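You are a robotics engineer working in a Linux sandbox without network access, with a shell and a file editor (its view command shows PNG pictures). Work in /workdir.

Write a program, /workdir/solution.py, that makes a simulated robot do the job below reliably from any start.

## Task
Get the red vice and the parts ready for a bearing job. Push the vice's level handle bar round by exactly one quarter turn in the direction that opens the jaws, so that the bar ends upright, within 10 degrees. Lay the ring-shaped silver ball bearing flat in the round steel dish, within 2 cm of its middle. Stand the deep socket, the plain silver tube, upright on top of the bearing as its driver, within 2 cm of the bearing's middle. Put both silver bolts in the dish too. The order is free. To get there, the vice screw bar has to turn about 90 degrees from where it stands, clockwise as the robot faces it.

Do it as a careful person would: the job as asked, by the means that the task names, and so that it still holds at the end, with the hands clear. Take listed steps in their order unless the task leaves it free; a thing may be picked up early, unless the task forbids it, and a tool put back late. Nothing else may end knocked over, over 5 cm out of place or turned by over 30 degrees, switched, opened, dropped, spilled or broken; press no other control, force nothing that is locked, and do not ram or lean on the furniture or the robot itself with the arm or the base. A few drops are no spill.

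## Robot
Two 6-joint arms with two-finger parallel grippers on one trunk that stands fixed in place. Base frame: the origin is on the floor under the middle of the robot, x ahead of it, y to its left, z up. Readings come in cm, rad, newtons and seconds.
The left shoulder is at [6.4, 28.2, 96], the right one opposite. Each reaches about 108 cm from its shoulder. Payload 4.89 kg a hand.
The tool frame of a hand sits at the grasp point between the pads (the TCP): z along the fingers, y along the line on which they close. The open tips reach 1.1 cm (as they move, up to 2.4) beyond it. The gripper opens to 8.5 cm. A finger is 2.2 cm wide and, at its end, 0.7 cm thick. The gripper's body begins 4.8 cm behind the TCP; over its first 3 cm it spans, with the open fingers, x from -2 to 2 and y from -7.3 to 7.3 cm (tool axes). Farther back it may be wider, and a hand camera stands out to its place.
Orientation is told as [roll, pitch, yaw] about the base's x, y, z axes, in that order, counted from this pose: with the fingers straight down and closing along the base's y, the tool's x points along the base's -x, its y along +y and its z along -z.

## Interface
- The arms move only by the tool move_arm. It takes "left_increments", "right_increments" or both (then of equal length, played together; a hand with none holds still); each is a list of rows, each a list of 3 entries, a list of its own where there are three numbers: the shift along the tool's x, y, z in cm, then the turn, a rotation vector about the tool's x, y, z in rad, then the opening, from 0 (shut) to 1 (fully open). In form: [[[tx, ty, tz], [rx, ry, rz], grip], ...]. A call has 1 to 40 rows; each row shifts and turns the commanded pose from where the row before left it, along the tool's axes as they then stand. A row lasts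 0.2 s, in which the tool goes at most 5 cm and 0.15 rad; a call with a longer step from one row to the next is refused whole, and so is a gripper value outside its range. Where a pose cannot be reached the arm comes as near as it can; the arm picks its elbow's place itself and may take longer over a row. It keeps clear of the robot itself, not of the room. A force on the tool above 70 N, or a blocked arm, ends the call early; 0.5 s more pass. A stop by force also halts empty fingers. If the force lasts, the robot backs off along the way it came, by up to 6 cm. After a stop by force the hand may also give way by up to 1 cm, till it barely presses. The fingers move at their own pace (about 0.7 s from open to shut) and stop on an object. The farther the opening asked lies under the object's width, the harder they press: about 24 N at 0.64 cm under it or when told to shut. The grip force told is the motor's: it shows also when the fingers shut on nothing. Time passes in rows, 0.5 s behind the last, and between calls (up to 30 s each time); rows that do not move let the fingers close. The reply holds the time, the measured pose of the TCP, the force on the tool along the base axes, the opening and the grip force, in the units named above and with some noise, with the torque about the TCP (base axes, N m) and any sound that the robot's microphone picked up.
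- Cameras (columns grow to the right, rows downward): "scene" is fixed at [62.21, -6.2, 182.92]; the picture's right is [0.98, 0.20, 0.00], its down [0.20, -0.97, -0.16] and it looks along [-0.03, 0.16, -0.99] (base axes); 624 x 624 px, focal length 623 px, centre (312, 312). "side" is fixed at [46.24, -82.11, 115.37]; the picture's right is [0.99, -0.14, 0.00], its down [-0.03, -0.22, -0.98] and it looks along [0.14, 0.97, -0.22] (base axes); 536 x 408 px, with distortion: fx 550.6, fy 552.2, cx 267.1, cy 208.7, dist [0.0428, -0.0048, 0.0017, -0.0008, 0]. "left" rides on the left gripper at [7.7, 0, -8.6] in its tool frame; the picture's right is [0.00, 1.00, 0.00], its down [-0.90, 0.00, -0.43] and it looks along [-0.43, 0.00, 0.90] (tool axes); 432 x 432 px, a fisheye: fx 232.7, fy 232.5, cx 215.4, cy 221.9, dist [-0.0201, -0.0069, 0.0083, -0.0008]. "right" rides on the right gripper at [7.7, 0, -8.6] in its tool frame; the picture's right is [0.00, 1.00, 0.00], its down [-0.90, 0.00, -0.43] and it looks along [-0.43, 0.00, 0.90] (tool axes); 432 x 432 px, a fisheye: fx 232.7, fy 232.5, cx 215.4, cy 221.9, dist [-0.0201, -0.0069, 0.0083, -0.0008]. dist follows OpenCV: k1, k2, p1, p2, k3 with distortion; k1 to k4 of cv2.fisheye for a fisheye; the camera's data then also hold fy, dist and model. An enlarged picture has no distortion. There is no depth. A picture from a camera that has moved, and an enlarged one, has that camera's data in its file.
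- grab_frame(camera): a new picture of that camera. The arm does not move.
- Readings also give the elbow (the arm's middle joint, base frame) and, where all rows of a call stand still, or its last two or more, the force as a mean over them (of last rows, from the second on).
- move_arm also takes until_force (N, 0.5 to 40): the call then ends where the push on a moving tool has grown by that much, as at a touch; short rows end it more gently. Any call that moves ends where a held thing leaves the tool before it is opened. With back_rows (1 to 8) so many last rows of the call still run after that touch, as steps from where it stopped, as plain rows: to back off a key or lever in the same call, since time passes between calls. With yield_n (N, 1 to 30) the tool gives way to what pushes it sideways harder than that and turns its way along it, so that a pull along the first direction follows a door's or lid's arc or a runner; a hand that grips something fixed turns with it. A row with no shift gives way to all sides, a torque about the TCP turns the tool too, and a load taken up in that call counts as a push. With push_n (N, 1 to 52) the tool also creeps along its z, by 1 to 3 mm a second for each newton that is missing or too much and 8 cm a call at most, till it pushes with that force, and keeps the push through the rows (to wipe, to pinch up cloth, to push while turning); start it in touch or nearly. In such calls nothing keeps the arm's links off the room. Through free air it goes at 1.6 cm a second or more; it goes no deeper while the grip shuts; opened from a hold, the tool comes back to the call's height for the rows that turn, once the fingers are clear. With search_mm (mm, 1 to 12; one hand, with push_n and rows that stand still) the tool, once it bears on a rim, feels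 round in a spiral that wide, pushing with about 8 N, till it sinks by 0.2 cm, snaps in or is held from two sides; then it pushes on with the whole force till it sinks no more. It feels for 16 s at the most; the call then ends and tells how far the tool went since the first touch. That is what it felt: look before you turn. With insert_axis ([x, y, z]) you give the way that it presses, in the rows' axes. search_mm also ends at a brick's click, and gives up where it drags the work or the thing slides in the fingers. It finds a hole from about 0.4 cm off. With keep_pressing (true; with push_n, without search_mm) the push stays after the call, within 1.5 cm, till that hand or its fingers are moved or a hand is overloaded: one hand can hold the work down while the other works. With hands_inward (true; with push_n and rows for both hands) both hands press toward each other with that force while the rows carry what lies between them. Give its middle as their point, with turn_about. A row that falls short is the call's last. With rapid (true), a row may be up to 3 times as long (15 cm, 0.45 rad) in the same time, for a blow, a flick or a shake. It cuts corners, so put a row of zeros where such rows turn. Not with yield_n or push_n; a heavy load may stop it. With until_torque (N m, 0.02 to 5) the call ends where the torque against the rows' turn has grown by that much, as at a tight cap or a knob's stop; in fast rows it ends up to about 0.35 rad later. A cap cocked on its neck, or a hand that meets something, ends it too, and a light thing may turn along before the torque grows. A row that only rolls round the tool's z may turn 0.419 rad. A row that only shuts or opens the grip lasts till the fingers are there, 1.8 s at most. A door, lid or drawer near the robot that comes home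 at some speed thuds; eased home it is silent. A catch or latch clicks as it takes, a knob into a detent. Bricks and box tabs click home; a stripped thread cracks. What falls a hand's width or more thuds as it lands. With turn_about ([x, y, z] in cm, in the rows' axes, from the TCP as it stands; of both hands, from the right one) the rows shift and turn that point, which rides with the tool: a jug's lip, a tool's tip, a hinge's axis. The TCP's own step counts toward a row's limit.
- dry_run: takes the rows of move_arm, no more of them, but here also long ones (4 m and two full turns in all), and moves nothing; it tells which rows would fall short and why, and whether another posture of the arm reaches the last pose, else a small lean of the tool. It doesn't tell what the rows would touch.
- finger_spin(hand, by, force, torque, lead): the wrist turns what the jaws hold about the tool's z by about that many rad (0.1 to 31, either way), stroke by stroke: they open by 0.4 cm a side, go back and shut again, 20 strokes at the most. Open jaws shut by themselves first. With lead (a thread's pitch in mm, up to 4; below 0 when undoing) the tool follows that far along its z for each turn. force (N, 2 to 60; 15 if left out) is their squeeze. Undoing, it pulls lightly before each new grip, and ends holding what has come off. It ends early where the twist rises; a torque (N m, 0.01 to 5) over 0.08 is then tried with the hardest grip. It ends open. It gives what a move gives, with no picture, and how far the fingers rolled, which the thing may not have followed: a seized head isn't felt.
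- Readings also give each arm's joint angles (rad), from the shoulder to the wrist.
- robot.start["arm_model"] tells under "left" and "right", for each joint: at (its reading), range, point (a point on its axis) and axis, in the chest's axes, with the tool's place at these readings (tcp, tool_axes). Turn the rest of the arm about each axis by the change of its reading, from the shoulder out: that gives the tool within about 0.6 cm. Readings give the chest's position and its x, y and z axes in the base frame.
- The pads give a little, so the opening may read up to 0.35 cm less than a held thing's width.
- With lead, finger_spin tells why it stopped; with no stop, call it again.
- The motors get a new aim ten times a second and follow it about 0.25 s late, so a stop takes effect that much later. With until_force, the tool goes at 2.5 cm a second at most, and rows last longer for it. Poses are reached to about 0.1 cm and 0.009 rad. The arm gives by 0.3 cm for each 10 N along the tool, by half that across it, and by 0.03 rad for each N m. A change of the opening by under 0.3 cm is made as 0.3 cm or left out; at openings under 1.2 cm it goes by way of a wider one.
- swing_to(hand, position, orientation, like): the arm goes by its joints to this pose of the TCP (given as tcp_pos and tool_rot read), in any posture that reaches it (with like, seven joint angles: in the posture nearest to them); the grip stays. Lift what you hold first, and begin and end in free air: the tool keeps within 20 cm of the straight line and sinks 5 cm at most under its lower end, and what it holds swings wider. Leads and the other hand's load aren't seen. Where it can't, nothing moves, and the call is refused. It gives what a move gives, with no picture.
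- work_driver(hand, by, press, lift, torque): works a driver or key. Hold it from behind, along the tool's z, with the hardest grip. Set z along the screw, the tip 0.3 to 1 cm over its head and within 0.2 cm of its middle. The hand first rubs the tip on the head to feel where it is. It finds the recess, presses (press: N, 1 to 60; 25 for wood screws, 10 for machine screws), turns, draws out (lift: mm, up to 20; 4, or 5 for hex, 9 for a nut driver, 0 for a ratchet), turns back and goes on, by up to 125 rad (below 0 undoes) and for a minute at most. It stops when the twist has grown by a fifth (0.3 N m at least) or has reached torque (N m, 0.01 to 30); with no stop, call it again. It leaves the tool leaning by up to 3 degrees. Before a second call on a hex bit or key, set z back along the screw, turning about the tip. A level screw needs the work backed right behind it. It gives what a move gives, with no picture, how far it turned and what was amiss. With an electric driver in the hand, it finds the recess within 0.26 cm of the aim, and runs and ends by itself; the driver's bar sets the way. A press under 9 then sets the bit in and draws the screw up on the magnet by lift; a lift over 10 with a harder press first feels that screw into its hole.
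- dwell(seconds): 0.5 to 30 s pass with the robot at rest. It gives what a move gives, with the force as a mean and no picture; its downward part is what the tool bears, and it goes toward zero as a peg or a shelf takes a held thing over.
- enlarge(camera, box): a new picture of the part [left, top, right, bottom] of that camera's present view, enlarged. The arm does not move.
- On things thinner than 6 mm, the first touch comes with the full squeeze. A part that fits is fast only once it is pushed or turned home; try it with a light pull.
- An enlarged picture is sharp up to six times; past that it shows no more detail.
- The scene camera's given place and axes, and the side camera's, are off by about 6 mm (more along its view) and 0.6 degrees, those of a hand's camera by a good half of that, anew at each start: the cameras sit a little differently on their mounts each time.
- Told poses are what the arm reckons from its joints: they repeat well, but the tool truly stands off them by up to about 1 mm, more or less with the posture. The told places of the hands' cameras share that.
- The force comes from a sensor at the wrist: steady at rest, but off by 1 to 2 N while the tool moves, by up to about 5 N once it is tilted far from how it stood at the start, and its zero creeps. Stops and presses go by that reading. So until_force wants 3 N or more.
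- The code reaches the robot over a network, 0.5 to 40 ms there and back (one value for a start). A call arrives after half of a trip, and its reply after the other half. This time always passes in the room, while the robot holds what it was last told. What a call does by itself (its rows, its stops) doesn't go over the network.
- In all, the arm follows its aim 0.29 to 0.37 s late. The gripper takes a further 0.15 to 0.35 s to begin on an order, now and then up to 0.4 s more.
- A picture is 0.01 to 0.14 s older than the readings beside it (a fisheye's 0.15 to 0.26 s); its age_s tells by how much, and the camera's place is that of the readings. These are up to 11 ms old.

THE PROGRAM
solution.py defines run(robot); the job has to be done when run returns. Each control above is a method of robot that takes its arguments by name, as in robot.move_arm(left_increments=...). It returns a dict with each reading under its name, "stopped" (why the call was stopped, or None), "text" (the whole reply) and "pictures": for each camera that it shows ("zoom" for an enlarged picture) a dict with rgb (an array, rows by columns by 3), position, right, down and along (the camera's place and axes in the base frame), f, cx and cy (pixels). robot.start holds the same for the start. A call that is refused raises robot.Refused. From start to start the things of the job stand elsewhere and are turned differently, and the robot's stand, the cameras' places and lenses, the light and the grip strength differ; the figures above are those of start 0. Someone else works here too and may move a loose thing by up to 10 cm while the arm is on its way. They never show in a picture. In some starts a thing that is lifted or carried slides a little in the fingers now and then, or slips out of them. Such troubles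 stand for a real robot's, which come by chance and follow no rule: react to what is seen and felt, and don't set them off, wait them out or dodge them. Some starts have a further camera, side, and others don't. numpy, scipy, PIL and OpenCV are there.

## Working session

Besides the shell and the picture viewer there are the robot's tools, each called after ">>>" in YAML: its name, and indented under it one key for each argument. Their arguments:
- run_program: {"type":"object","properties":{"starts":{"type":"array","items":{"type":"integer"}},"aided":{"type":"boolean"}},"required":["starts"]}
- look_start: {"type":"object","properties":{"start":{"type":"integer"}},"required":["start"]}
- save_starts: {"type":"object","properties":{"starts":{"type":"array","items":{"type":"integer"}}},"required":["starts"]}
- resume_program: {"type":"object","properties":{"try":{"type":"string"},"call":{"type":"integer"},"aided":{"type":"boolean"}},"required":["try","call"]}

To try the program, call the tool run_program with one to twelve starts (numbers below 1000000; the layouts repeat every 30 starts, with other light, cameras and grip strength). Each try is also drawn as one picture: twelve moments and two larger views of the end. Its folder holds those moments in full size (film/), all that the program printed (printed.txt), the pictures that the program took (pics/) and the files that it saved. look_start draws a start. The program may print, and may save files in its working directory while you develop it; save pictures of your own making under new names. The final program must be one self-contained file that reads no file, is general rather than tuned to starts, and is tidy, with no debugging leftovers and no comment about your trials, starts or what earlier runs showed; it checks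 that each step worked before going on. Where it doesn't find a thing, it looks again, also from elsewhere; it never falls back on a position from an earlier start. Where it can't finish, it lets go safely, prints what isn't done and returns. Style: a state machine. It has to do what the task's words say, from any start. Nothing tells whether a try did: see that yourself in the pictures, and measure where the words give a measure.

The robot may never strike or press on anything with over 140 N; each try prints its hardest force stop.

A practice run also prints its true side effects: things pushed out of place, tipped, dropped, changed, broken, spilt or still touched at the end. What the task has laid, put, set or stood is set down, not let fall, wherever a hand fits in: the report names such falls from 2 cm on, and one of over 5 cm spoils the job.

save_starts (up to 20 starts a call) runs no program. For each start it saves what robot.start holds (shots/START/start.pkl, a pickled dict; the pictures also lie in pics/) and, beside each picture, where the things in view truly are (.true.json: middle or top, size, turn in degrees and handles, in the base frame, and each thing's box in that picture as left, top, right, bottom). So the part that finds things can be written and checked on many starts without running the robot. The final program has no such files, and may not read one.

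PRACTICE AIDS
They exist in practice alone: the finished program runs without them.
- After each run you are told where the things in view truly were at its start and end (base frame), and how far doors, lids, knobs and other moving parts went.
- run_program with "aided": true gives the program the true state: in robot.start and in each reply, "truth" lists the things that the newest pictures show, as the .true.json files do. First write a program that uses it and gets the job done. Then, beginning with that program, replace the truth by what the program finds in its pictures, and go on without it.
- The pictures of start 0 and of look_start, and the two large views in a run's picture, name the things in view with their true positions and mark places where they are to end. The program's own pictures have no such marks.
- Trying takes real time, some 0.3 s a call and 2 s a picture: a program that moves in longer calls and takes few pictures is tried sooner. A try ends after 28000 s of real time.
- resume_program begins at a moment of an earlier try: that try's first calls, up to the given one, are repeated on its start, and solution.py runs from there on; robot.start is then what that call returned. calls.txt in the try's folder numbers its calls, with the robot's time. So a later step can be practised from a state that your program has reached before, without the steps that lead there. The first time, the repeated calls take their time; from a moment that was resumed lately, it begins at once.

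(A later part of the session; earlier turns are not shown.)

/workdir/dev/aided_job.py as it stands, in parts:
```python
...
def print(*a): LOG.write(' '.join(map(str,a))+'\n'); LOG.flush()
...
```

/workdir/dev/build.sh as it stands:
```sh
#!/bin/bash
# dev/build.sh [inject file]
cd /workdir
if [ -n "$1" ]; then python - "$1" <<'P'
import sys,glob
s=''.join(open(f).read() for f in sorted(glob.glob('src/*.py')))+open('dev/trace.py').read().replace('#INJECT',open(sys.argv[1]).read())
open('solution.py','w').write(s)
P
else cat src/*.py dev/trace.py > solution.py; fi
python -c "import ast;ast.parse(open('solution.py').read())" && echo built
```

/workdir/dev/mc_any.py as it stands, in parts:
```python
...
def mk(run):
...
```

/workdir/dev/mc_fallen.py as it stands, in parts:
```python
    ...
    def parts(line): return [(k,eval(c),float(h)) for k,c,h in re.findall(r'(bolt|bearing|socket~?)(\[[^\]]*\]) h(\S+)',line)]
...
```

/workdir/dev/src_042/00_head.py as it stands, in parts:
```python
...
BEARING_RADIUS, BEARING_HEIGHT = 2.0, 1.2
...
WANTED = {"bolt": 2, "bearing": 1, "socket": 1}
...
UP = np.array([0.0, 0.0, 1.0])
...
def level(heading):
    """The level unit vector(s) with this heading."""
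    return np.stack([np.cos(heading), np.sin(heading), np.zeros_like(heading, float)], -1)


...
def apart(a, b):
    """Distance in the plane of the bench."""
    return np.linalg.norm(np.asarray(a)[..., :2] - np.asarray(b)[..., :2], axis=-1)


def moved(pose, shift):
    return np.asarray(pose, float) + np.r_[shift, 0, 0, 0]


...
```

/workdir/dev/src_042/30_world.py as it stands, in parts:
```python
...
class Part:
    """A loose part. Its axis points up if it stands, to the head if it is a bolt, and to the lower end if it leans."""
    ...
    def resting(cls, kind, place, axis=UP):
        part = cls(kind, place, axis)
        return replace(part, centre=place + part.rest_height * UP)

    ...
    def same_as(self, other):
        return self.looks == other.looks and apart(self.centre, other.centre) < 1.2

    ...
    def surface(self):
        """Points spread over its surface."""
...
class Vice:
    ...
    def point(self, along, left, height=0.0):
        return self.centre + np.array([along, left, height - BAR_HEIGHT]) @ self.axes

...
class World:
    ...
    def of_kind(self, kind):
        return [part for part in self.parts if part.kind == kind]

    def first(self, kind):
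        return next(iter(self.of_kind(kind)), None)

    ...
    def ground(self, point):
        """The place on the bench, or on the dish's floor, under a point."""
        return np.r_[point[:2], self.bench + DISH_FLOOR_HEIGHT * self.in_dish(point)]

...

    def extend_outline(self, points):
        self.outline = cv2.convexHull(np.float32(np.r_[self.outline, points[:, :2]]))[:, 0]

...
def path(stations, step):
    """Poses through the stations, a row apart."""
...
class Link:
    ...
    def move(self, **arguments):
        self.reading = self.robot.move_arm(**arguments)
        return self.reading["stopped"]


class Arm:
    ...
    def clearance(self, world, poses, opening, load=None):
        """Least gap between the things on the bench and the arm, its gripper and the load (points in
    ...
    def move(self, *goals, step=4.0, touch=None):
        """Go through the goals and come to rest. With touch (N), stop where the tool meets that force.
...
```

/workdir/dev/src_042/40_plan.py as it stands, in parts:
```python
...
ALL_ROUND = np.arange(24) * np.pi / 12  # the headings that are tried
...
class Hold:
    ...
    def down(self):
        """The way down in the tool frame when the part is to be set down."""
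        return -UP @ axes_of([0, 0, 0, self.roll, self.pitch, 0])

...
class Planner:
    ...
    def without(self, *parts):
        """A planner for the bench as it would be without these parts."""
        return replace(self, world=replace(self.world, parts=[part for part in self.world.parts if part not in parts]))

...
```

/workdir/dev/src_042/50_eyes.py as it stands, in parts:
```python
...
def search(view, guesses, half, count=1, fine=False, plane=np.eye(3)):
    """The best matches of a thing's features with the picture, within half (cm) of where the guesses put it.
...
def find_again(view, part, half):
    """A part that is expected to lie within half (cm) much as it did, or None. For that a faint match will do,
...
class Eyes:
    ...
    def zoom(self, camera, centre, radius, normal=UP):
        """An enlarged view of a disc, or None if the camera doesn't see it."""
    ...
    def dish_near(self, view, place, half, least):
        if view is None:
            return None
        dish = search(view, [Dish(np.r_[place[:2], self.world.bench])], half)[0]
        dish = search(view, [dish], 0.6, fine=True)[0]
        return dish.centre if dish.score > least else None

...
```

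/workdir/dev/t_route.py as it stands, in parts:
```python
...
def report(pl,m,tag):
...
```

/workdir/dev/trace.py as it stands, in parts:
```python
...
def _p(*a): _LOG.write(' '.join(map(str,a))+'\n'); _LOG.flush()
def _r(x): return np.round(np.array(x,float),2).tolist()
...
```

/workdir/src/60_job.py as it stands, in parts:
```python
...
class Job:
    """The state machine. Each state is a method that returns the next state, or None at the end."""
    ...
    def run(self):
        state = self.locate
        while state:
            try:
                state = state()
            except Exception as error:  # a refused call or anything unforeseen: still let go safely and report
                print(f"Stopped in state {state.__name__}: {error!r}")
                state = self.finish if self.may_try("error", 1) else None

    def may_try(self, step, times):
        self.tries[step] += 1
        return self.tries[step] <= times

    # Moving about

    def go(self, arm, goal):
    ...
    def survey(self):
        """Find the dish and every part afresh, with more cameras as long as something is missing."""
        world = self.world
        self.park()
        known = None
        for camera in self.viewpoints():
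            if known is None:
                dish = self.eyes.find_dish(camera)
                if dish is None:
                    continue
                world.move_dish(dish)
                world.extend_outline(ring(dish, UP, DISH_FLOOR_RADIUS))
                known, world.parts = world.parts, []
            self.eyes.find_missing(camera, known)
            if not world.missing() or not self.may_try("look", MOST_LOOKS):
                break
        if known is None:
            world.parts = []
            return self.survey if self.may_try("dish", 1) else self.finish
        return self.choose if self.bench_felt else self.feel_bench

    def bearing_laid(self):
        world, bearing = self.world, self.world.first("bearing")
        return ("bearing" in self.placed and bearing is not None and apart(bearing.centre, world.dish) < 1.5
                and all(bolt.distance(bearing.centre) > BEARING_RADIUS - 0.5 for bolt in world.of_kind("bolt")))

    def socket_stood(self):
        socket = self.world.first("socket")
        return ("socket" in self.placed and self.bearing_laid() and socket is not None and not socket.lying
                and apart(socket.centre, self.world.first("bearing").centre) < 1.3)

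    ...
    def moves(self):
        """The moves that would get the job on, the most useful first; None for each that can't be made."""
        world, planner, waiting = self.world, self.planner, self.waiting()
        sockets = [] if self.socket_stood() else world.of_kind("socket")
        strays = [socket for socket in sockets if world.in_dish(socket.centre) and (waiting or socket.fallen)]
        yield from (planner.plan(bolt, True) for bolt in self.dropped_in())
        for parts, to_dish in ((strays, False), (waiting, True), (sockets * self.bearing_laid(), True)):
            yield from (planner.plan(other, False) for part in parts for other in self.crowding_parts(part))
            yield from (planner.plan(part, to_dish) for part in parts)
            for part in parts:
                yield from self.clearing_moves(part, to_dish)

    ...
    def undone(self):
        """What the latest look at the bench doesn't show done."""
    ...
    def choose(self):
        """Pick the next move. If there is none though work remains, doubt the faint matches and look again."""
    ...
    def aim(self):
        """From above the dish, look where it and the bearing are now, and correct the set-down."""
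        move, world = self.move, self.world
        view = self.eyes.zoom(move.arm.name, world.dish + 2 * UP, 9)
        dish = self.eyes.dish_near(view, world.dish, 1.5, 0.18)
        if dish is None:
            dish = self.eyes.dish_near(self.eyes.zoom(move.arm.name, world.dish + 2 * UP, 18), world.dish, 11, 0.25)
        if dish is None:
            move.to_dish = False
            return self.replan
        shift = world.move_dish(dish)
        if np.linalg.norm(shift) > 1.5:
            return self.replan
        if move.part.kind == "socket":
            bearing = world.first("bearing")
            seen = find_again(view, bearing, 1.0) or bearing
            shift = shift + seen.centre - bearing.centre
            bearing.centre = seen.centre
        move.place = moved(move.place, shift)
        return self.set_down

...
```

```bash
cd /workdir && python - <<'P'
p='src/60_job.py'; s=open(p).read()
def sub(a,b):
    global s
    assert s.count(a)==1,a
    s=s.replace(a,b)
sub('''        """From above the dish, look where it and the bearing are now, and correct the set-down."""''',
    '''        """From above the dish, look where it is now, and correct the set-down."""''')
sub('''        if move.part.kind == "socket":
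            bearing = world.first("bearing")
            seen = find_again(view, bearing, 1.0) or bearing
            shift = shift + seen.centre - bearing.centre
            bearing.centre = seen.centre
''','')
sub('''        view = self.eyes.zoom(move.arm.name, world.dish + 2 * UP, 9)
        dish = self.eyes.dish_near(view, world.dish, 1.5, 0.18)
''','''        dish = self.eyes.dish_near(self.eyes.zoom(move.arm.name, world.dish + 2 * UP, 9), world.dish, 1.5, 0.18)
''')
sub('''        for parts, to_dish in ((strays, False), (waiting, True), (sockets * self.bearing_laid(), True)):
''','''        for parts, to_dish in ((strays, False), (waiting, True), (sockets if self.bearing_laid() else [], True)):
''')
sub('''            except Exception as error:  # a refused call or anything unforeseen: still let go safely and report
                print(f"Stopped in state {state.__name__}: {error!r}")
                state = self.finish if self.may_try("error", 1) else None
''','''            except Exception as error:  # a refused call or anything unforeseen
                print(f"Stopped in state {state.__name__}: {error!r}")
                state = self.after_error(state)

    def after_error(self, state):
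        """Look again if the hands were only waiting; otherwise let go safely and report."""
        if state in (self.survey, self.choose) and self.may_try("look after error", 2):
            return self.survey
        return self.finish if self.may_try("finish after error", 1) else None
''')
open(p,'w').write(s)
P
cat > dev/fuzz.py <<'P'
import sys; sys.path.insert(0,'dev')
from env import *
import mc_any, traceback
t_end=time.time()+float(sys.argv[2]); rng=np.random.default_rng(int(sys.argv[3])); W={r:mc_any.mk(r) for r in sys.argv[1].split(',')}; n=0; res=Counter(); slow=0
while time.time()<t_end:
    run=rng.choice(list(W)); w,arms,first=W[run]; w.parts=[]
    for kind in ('bearing','socket','bolt','bolt'):
        u=rng.random()
        if u<.12: continue
        if u<.4 and kind!='bolt': place=w.dish+np.r_[rng.normal(0,1,2),0]
        elif u<.8: place=w.dish+level(rng.uniform(0,6.28))*rng.uniform(0,5.5)
        elif u<.88: place=w.dish+level(rng.uniform(0,6.28))*rng.uniform(7,12)
        else: place=w.vice.point(rng.uniform(0,55),rng.uniform(-50,30))
        tilt={'bolt':np.pi/2,'bearing':rng.choice([0,0,0,.3]),'socket':rng.choice([0,0,0,np.pi/2,np.pi/2+.25,np.pi/2+.5])}[kind]
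        p=Part.resting(kind,w.ground(place),np.sin(tilt)*level(rng.uniform(0,6.28))+np.cos(tilt)*UP); p.score=rng.uniform(.3,.7); p.mouth_seen=bool(p.fallen and rng.random()<.3)
        w.parts.append(p)
    j=Job.__new__(Job); j.world,j.planner,j.arms,j.tries=w,Planner(w,arms),arms,Counter(); j.placed={k for k in WANTED if rng.random()<.7}
    j.bar_upright=True; j.misses=[p for p in w.parts if rng.random()<.15]; j.before_slip=None if rng.random()<.7 else w.parts[:2]; j.eyes=type("E",(),dict(mistakes=[]))()
    t=time.time()
    try: res[j.choose().__name__]+=1; j.undone()
    except Exception: res['EXC']+=1; print(run,w.parts,j.placed,traceback.format_exc(),flush=True)
    slow=max(slow,time.time()-t)
print(res,'slowest %.0f s'%slow)
P
ls -d runs/041_*; (python dev/fuzz.py 041_start405,041_start396,041_start412 150 1 > /tmp/f1.txt 2>&1 &) ; python dev/fuzz.py 041_start401,041_start413,041_start411 150 2 > /tmp/f2.txt 2>&1; sleep 20; tail -n 30 /tmp/f1.txt /tmp/f2.txt
```

```text
runs/041_start391
runs/041_start396
runs/041_start401
runs/041_start405
runs/041_start407
runs/041_start411
runs/041_start412
runs/041_start413
runs/041_start414
runs/041_start417
runs/041_start418
runs/041_start419
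==> /tmp/f1.txt <==
Counter({'approach': 29, 'survey': 6}) slowest 36 s

==> /tmp/f2.txt <==
Counter({'approach': 32}) slowest 37 s
```

```bash
cd /workdir && cat > dev/inj_off.py <<'P'
_aim=Job.aim
def _inj_aim(self):
    nxt=_aim(self); m=self.move
    if nxt==self.set_down:
        rng=np.random.default_rng(int(abs(self.world.vice.centre[0]*1e4))+len(m.part.kind))
        if m.part.kind=='socket' and self.may_try('inj_s',1):
            d=rng.uniform(1.35,1.8)*level(rng.uniform(0,6.28)); m.place=moved(m.place,d); _p('INJ socket',_r(d))
        if m.part.kind=='bearing' and self.may_try('inj_b',1) and rng.random()<.5:
            o=self.planner.without(); best=None
            for h in ALL_ROUND:
                p=moved(m.place,1.7*level(h)); g=m.arm.clearance(self.world,p[None],4.8,m.hold.part.surface())[0]
                if best is None or g>best[0]: best=(g,p)
            if best[0]>0.05: m.place=best[1]; _p('INJ bearing',_r(best[0]))
    return nxt
Job.aim=_inj_aim
P
dev/build.sh dev/inj_off.py
```

```text
built
```

>>> run_program:
  starts: [495,480,481,486,501,459,464,443]
  aided: true

```text
start 495: the program ran to its end; ended at 490 s after 270 calls; force stops 0; side effects: none; picture: runs/045_start495/film.png
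truly, at the start (base frame, cm): vice screw bar middle [55.0, 7.0, 84.6], turned to 0.0 degrees (shut 0.0, open 200.0); ball bearing race middle [78.2, -14.5, 80.6], turned -104.0 degrees; steel parts dish middle [100.0, 18.7, 82.1], turned -92.0 degrees; deep socket middle [68.4, -5.3, 83.0], turned 121.0 degrees; bolt middle [86.2, -7.9, 80.9], turned -151.0 degrees; bolt middle [95.0, -5.9, 80.9], turned -42.0 degrees; bench grinder plug middle [64.8, 24.5, 88.5], turned 90.0 degrees; vice jaw middle [62.5, 7.0, 87.0], slid to 0.0 (shut 0.0, open 8.0); bench grinder cord middle [71.3, 28.9, 81.2]; bench grinder wheels middle [83.0, 45.0, 92.5], turned to 0.0 degrees (shut 0.0, open 180.0)
truly, at the end (base frame, cm): vice screw bar middle [54.8, 7.0, 84.6], turned to 90.3 degrees (shut 0.0, open 200.0); ball bearing race middle [99.9, 18.5, 82.0], turned 1.0 degrees; steel parts dish middle [100.0, 18.7, 82.1], turned -92.0 degrees; deep socket middle [100.0, 18.3, 85.6], turned 42.0 degrees; bolt middle [99.4, 23.0, 82.0], turned -166.0 degrees; bolt middle [103.6, 15.4, 82.1], turned 43.0 degrees; bench grinder plug middle [64.8, 24.5, 88.5], turned 90.0 degrees
truly, parts that move: vice screw bar turns from 0 (shut) to 200 (open) degrees: 0 at the start, 0 to 90.3 on the way, 90.3 at the end; vice jaw slides from 0 (shut) to 80 (open) mm: 0 at the start, 0 to 1.5 on the way, 1.5 at the end; bench grinder wheels turns from 0 (shut) to 180 (open) degrees: 0 at the start, 0 to 0 on the way, 0 at the end; shop scale tare button slides from 0 (shut) to 2 (open) mm: -0 at the start, -0 to -0 on the way, -0 at the end
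The bolt slipped out of the fingers; looking for it.
The bolt slipped out of the fingers; looking for it.
The job is done.

start 480: the program ran to its end; ended at 373 s after 204 calls; force stops 0; side effects: none; picture: runs/045_start480/film.png
truly, at the start (base frame, cm): vice screw bar middle [55.0, 12.0, 84.6], turned to 0.0 degrees (shut 0.0, open 200.0); ball bearing race middle [68.1, -7.2, 80.6], turned 40.0 degrees; steel parts dish middle [83.2, 12.7, 82.1], turned 3.0 degrees; deep socket middle [67.8, -16.7, 83.0], turned -99.0 degrees; bolt middle [83.9, -11.2, 80.9], turned 125.0 degrees; bolt middle [90.3, -2.1, 80.9], turned 108.0 degrees; vice jaw middle [62.5, 12.0, 87.0], slid to 0.0 (shut 0.0, open 8.0); bench grinder plug middle [64.9, 29.5, 88.5], turned 90.0 degrees; bench grinder cord middle [71.3, 33.9, 81.2]
truly, at the end (base frame, cm): vice screw bar middle [54.8, 12.0, 84.6], turned to 89.7 degrees (shut 0.0, open 200.0); ball bearing race middle [83.2, 12.7, 82.0], turned 71.0 degrees; steel parts dish middle [83.2, 12.7, 82.1], turned 3.0 degrees; deep socket middle [83.2, 12.5, 85.6], turned -98.0 degrees; bolt middle [79.7, 12.6, 82.3], turned 88.0 degrees; bolt middle [86.8, 13.5, 82.3], turned 108.0 degrees; bench grinder plug middle [64.9, 29.5, 88.5], turned 90.0 degrees
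truly, parts that move: vice screw bar turns from 0 (shut) to 200 (open) degrees: 0 at the start, 0 to 89.7 on the way, 89.7 at the end; vice jaw slides from 0 (shut) to 80 (open) mm: 0 at the start, 0 to 1.5 on the way, 1.5 at the end; bench grinder wheels turns from 0 (shut) to 180 (open) degrees: 0 at the start, 0 to 0 on the way, 0 at the end; shop scale tare button slides from 0 (shut) to 2 (open) mm: -0 at the start, -0 to -0 on the way, -0 at the end
The fingers didn't get hold of the bearing; looking again.
The job is done.

start 481: the program ran to its end; ended at 498 s after 256 calls; force stops 0; side effects: none; picture: runs/045_start481/film.png
truly, at the start (base frame, cm): vice screw bar middle [55.0, 7.0, 84.6], turned to 0.0 degrees (shut 0.0, open 200.0); ball bearing race middle [93.2, -8.5, 80.6], turned -93.0 degrees; steel parts dish middle [94.7, 16.1, 82.1], turned -59.0 degrees; deep socket middle [73.4, -15.6, 83.0], turned 83.0 degrees; bolt middle [87.2, -15.3, 80.9], turned -3.0 degrees; bolt middle [68.0, -30.1, 80.9], turned -40.0 degrees; bench grinder plug middle [64.8, 24.5, 88.5], turned 90.0 degrees; vice jaw middle [62.5, 7.0, 87.0], slid to 0.0 (shut 0.0, open 8.0); bench grinder cord middle [71.3, 28.9, 81.2]; bench grinder wheels middle [83.0, 45.0, 92.5], turned to 0.0 degrees (shut 0.0, open 180.0)
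truly, at the end (base frame, cm): vice screw bar middle [54.8, 7.0, 84.6], turned to 91.4 degrees (shut 0.0, open 200.0); ball bearing race middle [95.2, 16.1, 82.0], turned -48.0 degrees; steel parts dish middle [94.7, 16.1, 82.1], turned -59.0 degrees; deep socket middle [95.2, 16.1, 85.6], turned 7.0 degrees; bolt middle [98.8, 16.0, 82.3], turned 81.0 degrees; bolt middle [91.4, 17.7, 82.3], turned 73.0 degrees; bench grinder plug middle [64.8, 24.5, 88.5], turned 90.0 degrees
truly, parts that move: vice screw bar turns from 0 (shut) to 200 (open) degrees: 0 at the start, 0 to 91.4 on the way, 91.4 at the end; vice jaw slides from 0 (shut) to 80 (open) mm: 0 at the start, 0 to 1.5 on the way, 1.5 at the end; bench grinder wheels turns from 0 (shut) to 180 (open) degrees: 0 at the start, 0 to 0 on the way, 0 at the end; shop scale tare button slides from 0 (shut) to 2 (open) mm: -0 at the start, -0 to -0 on the way, -0 at the end
The bolt slipped out of the fingers; looking for it.
The bolt slipped out of the fingers; looking for it.
The socket slipped out of the fingers; looking for it.
The job is done.

start 486: the program ran to its end; ended at 480 s after 264 calls; force stops 0; side effects: none; picture: runs/045_start486/film.png
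truly, at the start (base frame, cm): vice screw bar middle [55.0, 12.0, 84.6], turned to 0.0 degrees (shut 0.0, open 200.0); ball bearing race middle [68.9, 1.2, 80.6], turned -27.0 degrees; steel parts dish middle [86.3, 31.4, 82.1], turned 173.0 degrees; deep socket middle [70.7, -26.6, 83.0], turned -149.0 degrees; bolt middle [89.0, -27.0, 80.9], turned -128.0 degrees; bolt middle [83.7, -19.7, 80.9], turned -45.0 degrees; bench grinder plug middle [64.9, 29.5, 88.5], turned 90.0 degrees; vice jaw middle [62.5, 12.0, 87.0], slid to 0.0 (shut 0.0, open 8.0); bench grinder cord middle [71.3, 33.9, 81.2]; bench grinder wheels middle [83.0, 50.0, 92.5], turned to 0.0 degrees (shut 0.0, open 180.0)
truly, at the end (base frame, cm): vice screw bar middle [54.8, 12.0, 84.6], turned to 90.2 degrees (shut 0.0, open 200.0); ball bearing race middle [86.4, 31.3, 82.0], turned 108.0 degrees; steel parts dish middle [86.3, 31.4, 82.1], turned 173.0 degrees; deep socket middle [87.7, 30.0, 85.6], turned -45.0 degrees; bolt middle [83.3, 29.5, 82.3], turned 121.0 degrees; bolt middle [89.7, 33.1, 82.3], turned 114.0 degrees; bench grinder plug middle [64.9, 29.5, 88.5], turned 90.0 degrees
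truly, parts that move: vice screw bar turns from 0 (shut) to 200 (open) degrees: 0 at the start, 0 to 90.2 on the way, 90.2 at the end; vice jaw slides from 0 (shut) to 80 (open) mm: 0 at the start, 0 to 1.5 on the way, 1.5 at the end; bench grinder wheels turns from 0 (shut) to 180 (open) degrees: 0 at the start, 0 to 0 on the way, 0 at the end; shop scale tare button slides from 0 (shut) to 2 (open) mm: -0 at the start, -0 to -0 on the way, -0 at the end
The job is done.

start 501: the program ran to its end; ended at 343 s after 175 calls; force stops 0; side effects: none; picture: runs/045_start501/film.png
truly, at the start (base frame, cm): vice screw bar middle [55.0, 7.0, 84.6], turned to 0.0 degrees (shut 0.0, open 200.0); ball bearing race middle [90.0, -27.4, 80.6], turned 26.0 degrees; steel parts dish middle [89.5, -10.5, 82.1], turned -179.0 degrees; deep socket middle [62.3, -8.1, 83.0], turned 140.0 degrees; bolt middle [75.8, -27.7, 80.9], turned -41.0 degrees; bolt middle [61.9, -19.3, 80.9], turned 67.0 degrees; vice jaw middle [62.5, 7.0, 87.0], slid to 0.0 (shut 0.0, open 8.0); bench grinder plug middle [64.8, 24.5, 88.5], turned 90.0 degrees; bench grinder cord middle [71.3, 28.9, 81.2]
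truly, at the end (base frame, cm): vice screw bar middle [54.8, 7.0, 84.6], turned to 90.3 degrees (shut 0.0, open 200.0); ball bearing race middle [89.6, -10.5, 82.0], turned -20.0 degrees; steel parts dish middle [89.5, -10.5, 82.1], turned -179.0 degrees; deep socket middle [89.8, -10.2, 85.6], turned 140.0 degrees; bolt middle [92.1, -13.1, 82.3], turned -137.0 degrees; bolt middle [86.6, -8.7, 82.3], turned 61.0 degrees; bench grinder plug middle [64.8, 24.5, 88.5], turned 90.0 degrees
truly, parts that move: vice screw bar turns from 0 (shut) to 200 (open) degrees: 0 at the start, 0 to 90.3 on the way, 90.3 at the end; vice jaw slides from 0 (shut) to 80 (open) mm: 0 at the start, 0 to 1.5 on the way, 1.5 at the end; bench grinder wheels turns from 0 (shut) to 180 (open) degrees: 0 at the start, 0 to 0 on the way, 0 at the end; shop scale tare button slides from 0 (shut) to 2 (open) mm: -0 at the start, -0 to -0 on the way, -0 at the end
The job is done.

start 459: the program ran to its end; ended at 397 s after 209 calls; force stops 0; side effects: none; picture: runs/045_start459/film.png
truly, at the start (base frame, cm): vice screw bar middle [55.0, 7.0, 84.6], turned to 0.0 degrees (shut 0.0, open 200.0); ball bearing race middle [89.4, -28.6, 80.6], turned -44.0 degrees; steel parts dish middle [84.7, 6.4, 82.1], turned -59.0 degrees; deep socket middle [84.1, -11.9, 83.0], turned 97.0 degrees; bolt middle [92.2, -10.2, 80.9], turned -157.0 degrees; bolt middle [78.4, -11.8, 80.9], turned 179.0 degrees; bench grinder plug middle [64.8, 24.5, 88.5], turned 90.0 degrees; vice jaw middle [62.5, 7.0, 87.0], slid to 0.0 (shut 0.0, open 8.0); bench grinder cord middle [71.3, 28.9, 81.2]; bench grinder wheels middle [83.0, 45.0, 92.5], turned to 0.0 degrees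 (shut 0.0, open 180.0)
truly, at the end (base frame, cm): vice screw bar middle [54.8, 7.0, 84.6], turned to 89.8 degrees (shut 0.0, open 200.0); ball bearing race middle [84.7, 6.0, 82.0], turned 50.0 degrees; steel parts dish middle [84.7, 6.4, 82.1], turned -59.0 degrees; deep socket middle [84.6, 6.4, 85.6], turned 91.0 degrees; bolt middle [86.3, 3.3, 82.3], turned -151.0 degrees; bolt middle [82.8, 9.4, 82.3], turned -152.0 degrees; bench grinder plug middle [64.8, 24.5, 88.5], turned 90.0 degrees
truly, parts that move: vice screw bar turns from 0 (shut) to 200 (open) degrees: 0 at the start, 0 to 89.8 on the way, 89.8 at the end; vice jaw slides from 0 (shut) to 80 (open) mm: 0 at the start, 0 to 1.5 on the way, 1.5 at the end; bench grinder wheels turns from 0 (shut) to 180 (open) degrees: 0 at the start, 0 to 0 on the way, 0 at the end; shop scale tare button slides from 0 (shut) to 2 (open) mm: -0 at the start, -0 to -0 on the way, -0 at the end
The fingers didn't get hold of the bolt; looking again.
The bolt slipped out of the fingers; looking for it.
The job is done.

start 464: the program ran to its end; ended at 405 s after 225 calls; force stops 0; side effects: none; picture: runs/045_start464/film.png
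truly, at the start (base frame, cm): vice screw bar middle [55.0, 7.0, 84.6], turned to 0.0 degrees (shut 0.0, open 200.0); ball bearing race middle [63.8, -13.4, 80.6], turned 58.0 degrees; steel parts dish middle [86.2, 14.1, 82.1], turned -22.0 degrees; deep socket middle [79.8, -8.9, 83.0], turned -86.0 degrees; bolt middle [71.4, -10.3, 80.9], turned -100.0 degrees; bolt middle [75.9, -2.4, 80.9], turned 76.0 degrees; bench grinder plug middle [64.8, 24.5, 88.5], turned 90.0 degrees; vice jaw middle [62.5, 7.0, 87.0], slid to 0.0 (shut 0.0, open 8.0); bench grinder cord middle [71.3, 28.9, 81.2]; bench grinder wheels middle [83.0, 45.0, 92.5], turned to 0.0 degrees (shut 0.0, open 180.0)
truly, at the end (base frame, cm): vice screw bar middle [54.8, 7.0, 84.6], turned to 88.9 degrees (shut 0.0, open 200.0); ball bearing race middle [86.3, 13.9, 82.0], turned 73.0 degrees; steel parts dish middle [86.2, 14.1, 82.1], turned -22.0 degrees; deep socket middle [86.4, 13.9, 85.6], turned -88.0 degrees; bolt middle [89.7, 13.2, 82.3], turned -105.0 degrees; bolt middle [82.5, 16.2, 82.3], turned 66.0 degrees; bench grinder plug middle [64.8, 24.5, 88.5], turned 90.0 degrees
truly, parts that move: vice screw bar turns from 0 (shut) to 200 (open) degrees: 0 at the start, 0 to 88.9 on the way, 88.9 at the end; vice jaw slides from 0 (shut) to 80 (open) mm: 0 at the start, 0 to 1.5 on the way, 1.5 at the end; bench grinder wheels turns from 0 (shut) to 180 (open) degrees: 0 at the start, 0 to 0 on the way, 0 at the end; shop scale tare button slides from 0 (shut) to 2 (open) mm: -0 at the start, -0 to -0 on the way, -0 at the end
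The job is done.

start 443: the program ran to its end; ended at 461 s after 243 calls; force stops 0; side effects: none; picture: runs/045_start443/film.png
truly, at the start (base frame, cm): vice screw bar middle [72.0, 15.0, 84.6], turned to 0.0 degrees (shut 0.0, open 200.0); ball bearing race middle [68.7, -6.9, 80.6], turned -175.0 degrees; steel parts dish middle [80.3, -17.6, 82.1], turned -93.0 degrees; deep socket middle [51.8, 0.6, 83.0], turned -162.0 degrees; bolt middle [33.9, -21.5, 80.9], turned 51.0 degrees; bolt middle [45.2, 1.4, 80.9], turned -167.0 degrees; shop scale tare button middle [64.9, -39.0, 86.4], slid to -0.0 (shut 0.0, open 0.2); vice jaw middle [72.0, 7.6, 87.0], slid to 0.0 (shut 0.0, open 8.0); shop scale middle [50.5, -45.0, 101.0], turned 90.0 degrees; bench grinder plug middle [89.5, 5.2, 88.5], turned 0.0 degrees; pine block middle [87.0, -51.0, 81.7], turned 106.0 degrees
truly, at the end (base frame, cm): vice screw bar middle [72.0, 15.2, 84.6], turned to 92.7 degrees (shut 0.0, open 200.0); ball bearing race middle [80.5, -17.5, 82.0], turned 82.0 degrees; steel parts dish middle [80.3, -17.6, 82.1], turned -93.0 degrees; deep socket middle [80.3, -17.3, 85.6], turned -156.0 degrees; bolt middle [84.1, -18.9, 82.3], turned 74.0 degrees; bolt middle [77.3, -16.7, 82.3], turned -91.0 degrees; shop scale middle [50.5, -45.0, 101.0], turned 90.0 degrees; shop scale tare button middle [64.9, -39.0, 86.4], slid to -0.0 (shut 0.0, open 0.2)
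truly, parts that move: vice screw bar turns from 0 (shut) to 200 (open) degrees: 0 at the start, 0 to 92.7 on the way, 92.7 at the end; shop scale tare button slides from 0 (shut) to 2 (open) mm: -0 at the start, -0 to -0 on the way, -0 at the end; vice jaw slides from 0 (shut) to 80 (open) mm: 0 at the start, 0 to 1.5 on the way, 1.5 at the end; bench grinder wheels turns from 0 (shut) to 180 (open) degrees: 0 at the start, 0 to 0 on the way, 0 at the end
The job is done.
```

```bash
cd /workdir && cat src/*.py > solution.py; for s in 486; do grep -n INJ runs/045_start$s/log.txt; tail -n 45 runs/045_start$s/log.txt | cut -c1-260; done; for s in 495 480 481 501 459 464 443; do echo == $s; awk '/INJ socket/{f=1;print} f&&/^survey|^choose|^approach/{print}' runs/045_start$s/log.txt | cut -c1-230 | head -4; done
```

```text
172:INJ bearing 0.72
211:INJ socket [1.43, -1.01, 0.0]
      pic124 fine bolt[89.49, 33.0, 82.12] h-62 s0.51
      pic124 fine bolt[86.19, 31.0, 82.12] h83 s0.17
      pic128 fine socket[72.49, 5.47, 82.87] h0 s0.31
      pic128 fine socket[61.79, 4.87, 82.87] h0 s0.28
      pic128 fine socket[64.74, 5.37, 82.87] h0 s0.28
      pic128 fine socket[62.94, 1.47, 82.87] h0 s0.27
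      pic130 fine socket[62.79, -25.43, 82.87] h0 s0.30
      pic134 fine socket[60.89, 22.99, 82.87] h0 s0.27
      pic134 fine socket[72.19, 19.04, 82.87] h0 s0.29
      pic134 fine socket[62.99, 22.89, 82.87] h0 s0.27
      pic134 fine socket[62.99, 20.69, 82.87] h0 s0.25
      pic135 fine socket[100.3, -23.83, 82.87] h0 s0.25
      pic136 fine socket[95.05, 25.04, 82.87] h0 s0.28
      pic137 fine socket[87.49, 30.11, 82.87] h0 s0.75
      pic137 fine socket[91.39, 37.56, 82.87] h0 s0.24
      pic138 fine socket[64.29, 30.56, 82.87] h0 s0.31
      pic138 fine socket[64.29, 29.06, 82.87] h0 s0.29
      pic138 fine socket[63.99, 32.61, 82.87] h0 s0.28
      pic138 fine socket[60.94, 37.26, 82.87] h0 s0.28
      pic139 fine socket[95.1, 25.06, 82.87] h0 s0.28
      pic139 fine socket[91.4, 37.56, 82.87] h0 s0.24
      pic139 fine socket[106.6, 38.96, 82.87] h0 s0.24
      pic139 fine socket~[88.99, 29.1, 82.52] h-37 s0.29
      pic139 fine socket~[83.89, 32.55, 82.52] h150 s0.23
      pic139 fine socket~[88.84, 29.25, 83.22] h-33 s0.26
      pic139 fine socket~[90.39, 32.8, 83.22] h113 s0.26
      pic139 fine socket~[83.94, 29.25, 83.22] h117 s0.25
      pic139 fine socket~[85.04, 30.25, 83.22] h16 s0.22
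      pic139 fine socket~[88.24, 29.95, 83.8] h157 s0.29
      pic139 fine socket~[83.79, 29.95, 83.8] h-59 s0.25
      pic139 fine socket~[85.34, 30.85, 83.8] h-13 s0.23
      pic139 fine socket~[84.04, 32.4, 83.8] h150 s0.20
      pic139 fine socket~[87.79, 28.39, 81.12] h-74 s0.25
      pic139 fine socket~[77.29, 30.51, 81.12] h-87 s0.35
      pic139 fine socket~[89.19, 29.71, 81.12] h-16 s0.25
      pic139 fine socket~[87.24, 30.61, 81.12] h-22 s0.21
      pic139 fine socket~[63.29, 31.16, 81.12] h87 s0.42
      pic139 fine socket~[62.29, 28.86, 81.12] h86 s0.38
      pic140 fine socket[89.09, 29.7, 84.27] h0 s0.77
      pic140 fine socket[82.49, 31.7, 84.27] h0 s0.59
      pic140 fine socket[85.29, 33.0, 84.27] h0 s0.30
      pic140 fine socket[86.64, 27.8, 84.27] h0 s0.27
survey>choose [475 cpu 100] dish[86.34, 31.25] bearing[86.94, 30.8, 81.87] h0 s0.47 bolt[83.09, 29.4, 82.12] h-56 s0.56 bolt[89.49, 33.0, 82.12] h-62 s0.51 socket[87.73, 29.94, 85.47] h0 s0.77
choose>finish [475 cpu 100] 
finish>None [479 cpu 100] 
== 495
INJ socket [-1.22, 0.98, 0.0]
survey>choose [424 cpu 106] dish[100.09, 18.47] bearing[100.03, 18.28, 81.98] h0 s0.33 socket[98.98, 19.18, 85.58] h0 s0.83 bolt[99.39, 22.92, 82.23] h9 s0.58 bolt[103.59, 15.37, 82.23] h-133 s0.37
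choose>approach [424 cpu 106] left socket[98.98, 19.18, 85.58] h0 s0.83 DISH [98.66, 18.86, 86.86, 0.0, -0.52, 0.79] open 4.2 -> [99.64, 18.06, 86.86, 0.0, -0.52, 0.52] cost 2.5
approach>grasp [444 cpu 106] socket[99.08, 19.48, 85.58] h0 s0.60 | truth g race[99.9, 18.5, 82.0] y1 t0 s dish[100.0, 18.7, 82.1] y-92 t0 socket[98.9, 19.4, 85.6] y53 t0 bolt[99.4, 23.0, 82.0] y-166 t119 bolt[103.6, 15.4, 82.1] y
== 480
INJ socket [-1.22, 0.98, 0.0]
survey>choose [319 cpu 29] dish[83.09, 12.72] bearing[83.06, 12.73, 81.97] h0 s0.37 socket[81.76, 13.63, 85.57] h0 s0.76 bolt[79.39, 12.72, 82.22] h-90 s0.68 bolt[86.69, 13.52, 82.22] h-72 s0.47
choose>approach [319 cpu 29] left socket[81.76, 13.63, 85.57] h0 s0.76 DISH [81.76, 13.63, 87.17, 0.0, 0.0, -0.52] open 4.2 -> [83.06, 12.73, 87.17, 0.0, 0.0, -0.52] cost 0.0
approach>grasp [326 cpu 29] socket[81.96, 13.63, 85.57] h0 s0.81 | truth g race[83.2, 12.7, 82.0] y71 t0 s dish[83.2, 12.7, 82.1] y3 t0 socket[82.0, 13.6, 85.6] y-99 t0 bolt[79.7, 12.6, 82.3] y88 t0 bolt[86.8, 13.5, 82.3] y108 t0
== 481
INJ socket [-1.22, 0.98, 0.0]
survey>choose [460 cpu 63] dish[94.6, 16.02] bearing[95.1, 16.02, 81.87] h0 s0.48 socket[93.79, 17.31, 85.47] h0 s0.80 bolt[98.5, 16.07, 82.12] h-97 s0.61 bolt[91.15, 17.77, 82.12] h-103 s0.56
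choose>approach [460 cpu 63] left socket[93.79, 17.31, 85.47] h0 s0.80 DISH [93.6, 17.36, 87.04, 0.0, -0.17, -0.26] open 4.2 -> [94.92, 16.07, 87.04, 0.0, -0.17, -0.26] cost 0.3
approach>grasp [468 cpu 63] socket[93.79, 17.36, 85.47] h0 s0.76 | truth g race[95.2, 16.1, 82.0] y-48 t0 s dish[94.7, 16.1, 82.1] y-59 t0 socket[93.9, 17.3, 85.6] y3 t0 bolt[98.8, 16.0, 82.3] y81 t0 bolt[91.4, 17.7, 82.3] y73 t0
== 501
INJ socket [-1.22, 0.98, 0.0]
survey>choose [300 cpu 35] dish[89.65, -10.49] bearing[90.02, -10.19, 82.04] h0 s0.40 socket[88.72, -9.49, 85.64] h0 s0.77 bolt[86.65, -8.54, 82.29] h-117 s0.67 bolt[92.3, -13.14, 82.29] h43 s0.61
choose>approach [300 cpu 35] right socket[88.72, -9.49, 85.64] h0 s0.77 DISH [88.63, -9.51, 87.23, 0.0, -0.09, 0.26] open 4.2 -> [89.93, -10.21, 87.23, 0.0, -0.09, 0.26] cost 0.1
approach>grasp [308 cpu 35] socket[88.52, -9.44, 85.64] h0 s0.83 | truth g race[89.6, -10.5, 82.0] y-20 t0 s dish[89.5, -10.5, 82.1] y-179 t0 socket[88.5, -9.5, 85.6] y140 t0 bolt[92.1, -13.1, 82.3] y-137 t0 bolt[86.6, -8.7, 82.3]
== 459
INJ socket [-1.22, 0.98, 0.0]
survey>choose [355 cpu 37] dish[84.87, 6.25] bearing[84.78, 6.29, 82.0] h0 s0.52 socket[83.63, 6.99, 85.6] h0 s0.80 bolt[86.47, 3.2, 82.25] h29 s0.71 bolt[82.92, 9.3, 82.25] h26 s0.69
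choose>approach [355 cpu 38] left socket[83.63, 6.99, 85.6] h0 s0.80 DISH [83.63, 6.99, 87.2, 0.0, 0.0, 0.26] open 4.2 -> [84.78, 6.29, 87.2, 0.0, 0.0, 0.26] cost 0.1
approach>grasp [363 cpu 38] socket[83.68, 7.19, 85.6] h0 s0.79 | truth g race[84.7, 6.0, 82.0] y51 t0 s dish[84.7, 6.4, 82.1] y-59 t0 socket[83.5, 7.1, 85.6] y92 t0 bolt[86.3, 3.3, 82.3] y-151 t0 bolt[82.8, 9.4, 82.3] y-152 t0
== 464
INJ socket [1.43, -1.01, 0.0]
survey>choose [339 cpu 45] dish[86.11, 13.95] bearing[86.16, 13.85, 81.96] h0 s0.52 socket[87.61, 12.69, 85.56] h0 s0.80 bolt[82.26, 16.25, 82.21] h-109 s0.53 bolt[89.71, 13.0, 82.21] h76 s0.29
choose>approach [339 cpu 46] left socket[87.61, 12.69, 85.56] h0 s0.80 DISH [87.61, 12.69, 87.16, 0.0, 0.0, 0.0] open 4.2 -> [86.16, 13.85, 87.16, 0.0, 0.0, -0.0] cost 0.0
approach>grasp [360 cpu 46] socket[87.66, 12.69, 85.56] h0 s0.78 | truth g race[86.3, 13.9, 82.0] y73 t0 s dish[86.2, 14.1, 82.1] y-22 t0 socket[87.8, 12.8, 85.6] y-87 t0 bolt[89.7, 13.2, 82.3] y-105 t0 bolt[82.5, 16.2, 82.3] y66 
== 443
INJ socket [-0.28, 1.59, 0.0]
survey>choose [422 cpu 84] dish[80.46, -17.63] bearing[80.56, -17.58, 81.99] h0 s0.58 bolt[84.21, -18.98, 82.24] h-103 s0.59 bolt[77.61, -16.88, 82.24] h89 s0.55 socket[80.45, -15.77, 85.59] h0 s0.79
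choose>approach [422 cpu 84] left socket[80.45, -15.77, 85.59] h0 s0.79 DISH [80.22, -15.64, 87.11, 0.0, -0.26, -0.52] open 4.2 -> [80.32, -17.44, 87.11, 0.0, -0.26, -0.52] cost 0.8
approach>grasp [426 cpu 84] socket[80.4, -15.72, 85.59] h0 s0.81 | truth g race[80.5, -17.5, 82.0] y82 t0 s dish[80.3, -17.6, 82.1] y-93 t0 socket[80.1, -15.8, 85.6] y-157 t0 bolt[84.1, -18.9, 82.3] y74 t0 bolt[77.3, -16.7, 82.3] 
```

```bash
cd /workdir && python - <<'P'
import glob,re,numpy as np
out=[]
for f in sorted(glob.glob('runs/0[2-4]*/log.txt')):
    L=[l for l in open(f) if l.startswith('survey>')]
    if len(L)<2: continue
    g=lambda k,l:(lambda m:m and np.array(eval(m.group(1))))(re.search(k+r'(\[[^\]]*\])',l))
    b,s,b0,s0=g('bearing',L[-1]),g('socket',L[-1]),g('bearing',L[-2]),g('socket',L[-2])
    if b is None or s is None or s[2]<85 or b0 is None: continue
    out.append((np.linalg.norm((b-s)[:2]),np.linalg.norm((b-b0)[:2]),np.linalg.norm((s-b0)[:2]),f[5:-8]))
o=np.array([x[:3] for x in out]); print(len(o)); print('socket-bearing, bearing-before, socket-before'); print(np.percentile(o,[50,90,97,100],axis=0).round(2))
for x in out:
    if max(x[:3])>.6: print(np.round(x[:3],2),x[3])
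P
```

```text
104
socket-bearing, bearing-before, socket-before
[[0.18 0.05 0.14]
 [0.41 0.46 0.3 ]
 [0.6  0.75 0.4 ]
 [1.17 2.35 2.64]]
[0.51 0.72 0.24] 021_start104
[0.31 2.35 2.64] 028_start112
[0.72 0.8  0.19] 029_start113
[0.16 0.75 0.66] 029_start126
[0.6  0.6  0.01] 031_start176
[0.98 0.87 0.13] 041_start401
[1.17 0.68 1.84] 045_start486
```

```bash
cd /workdir && python - <<'P'
def sub(p,a,b):
    s=open(p).read(); assert s.count(a)==1,a; open(p,'w').write(s.replace(a,b))
sub('src/30_world.py','''    def extend_outline(self, points):
''','''    def recall_covered_bearing(self, known):
        """A bearing under the socket is hard to make out: unless it has clearly moved, keep its known place."""
        for bearing, socket, earlier in product(self.of_kind("bearing"), self.of_kind("socket"), known):
            if apart(socket.centre, bearing.centre) < BEARING_RADIUS + 0.3 and bearing.same_as(earlier):
                bearing.centre = np.r_[earlier.centre[:2], bearing.centre[2]]

    def extend_outline(self, points):
''')
sub('src/60_job.py','''            return self.survey if self.may_try("dish", 1) else self.finish
''','''            return self.survey if self.may_try("dish", 1) else self.finish
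        world.recall_covered_bearing(known)
''')
sub('src/60_job.py','''self.world.first("bearing").centre) < 1.3)''','''self.world.first("bearing").centre) < 1.0)''')
P
sed -i 's/rng=np.random.default_rng(int(abs(self.world.vice.centre\[0\]\*1e4))+len(m.part.kind))/rng=np.random.default_rng(int(abs(self.world.vice.centre[0]*1e4)+abs(self.robot.start["left_tcp_pos"][0]*100))+len(m.part.kind))/' dev/inj_off.py
dev/build.sh dev/inj_off.py
```

```text
built
```

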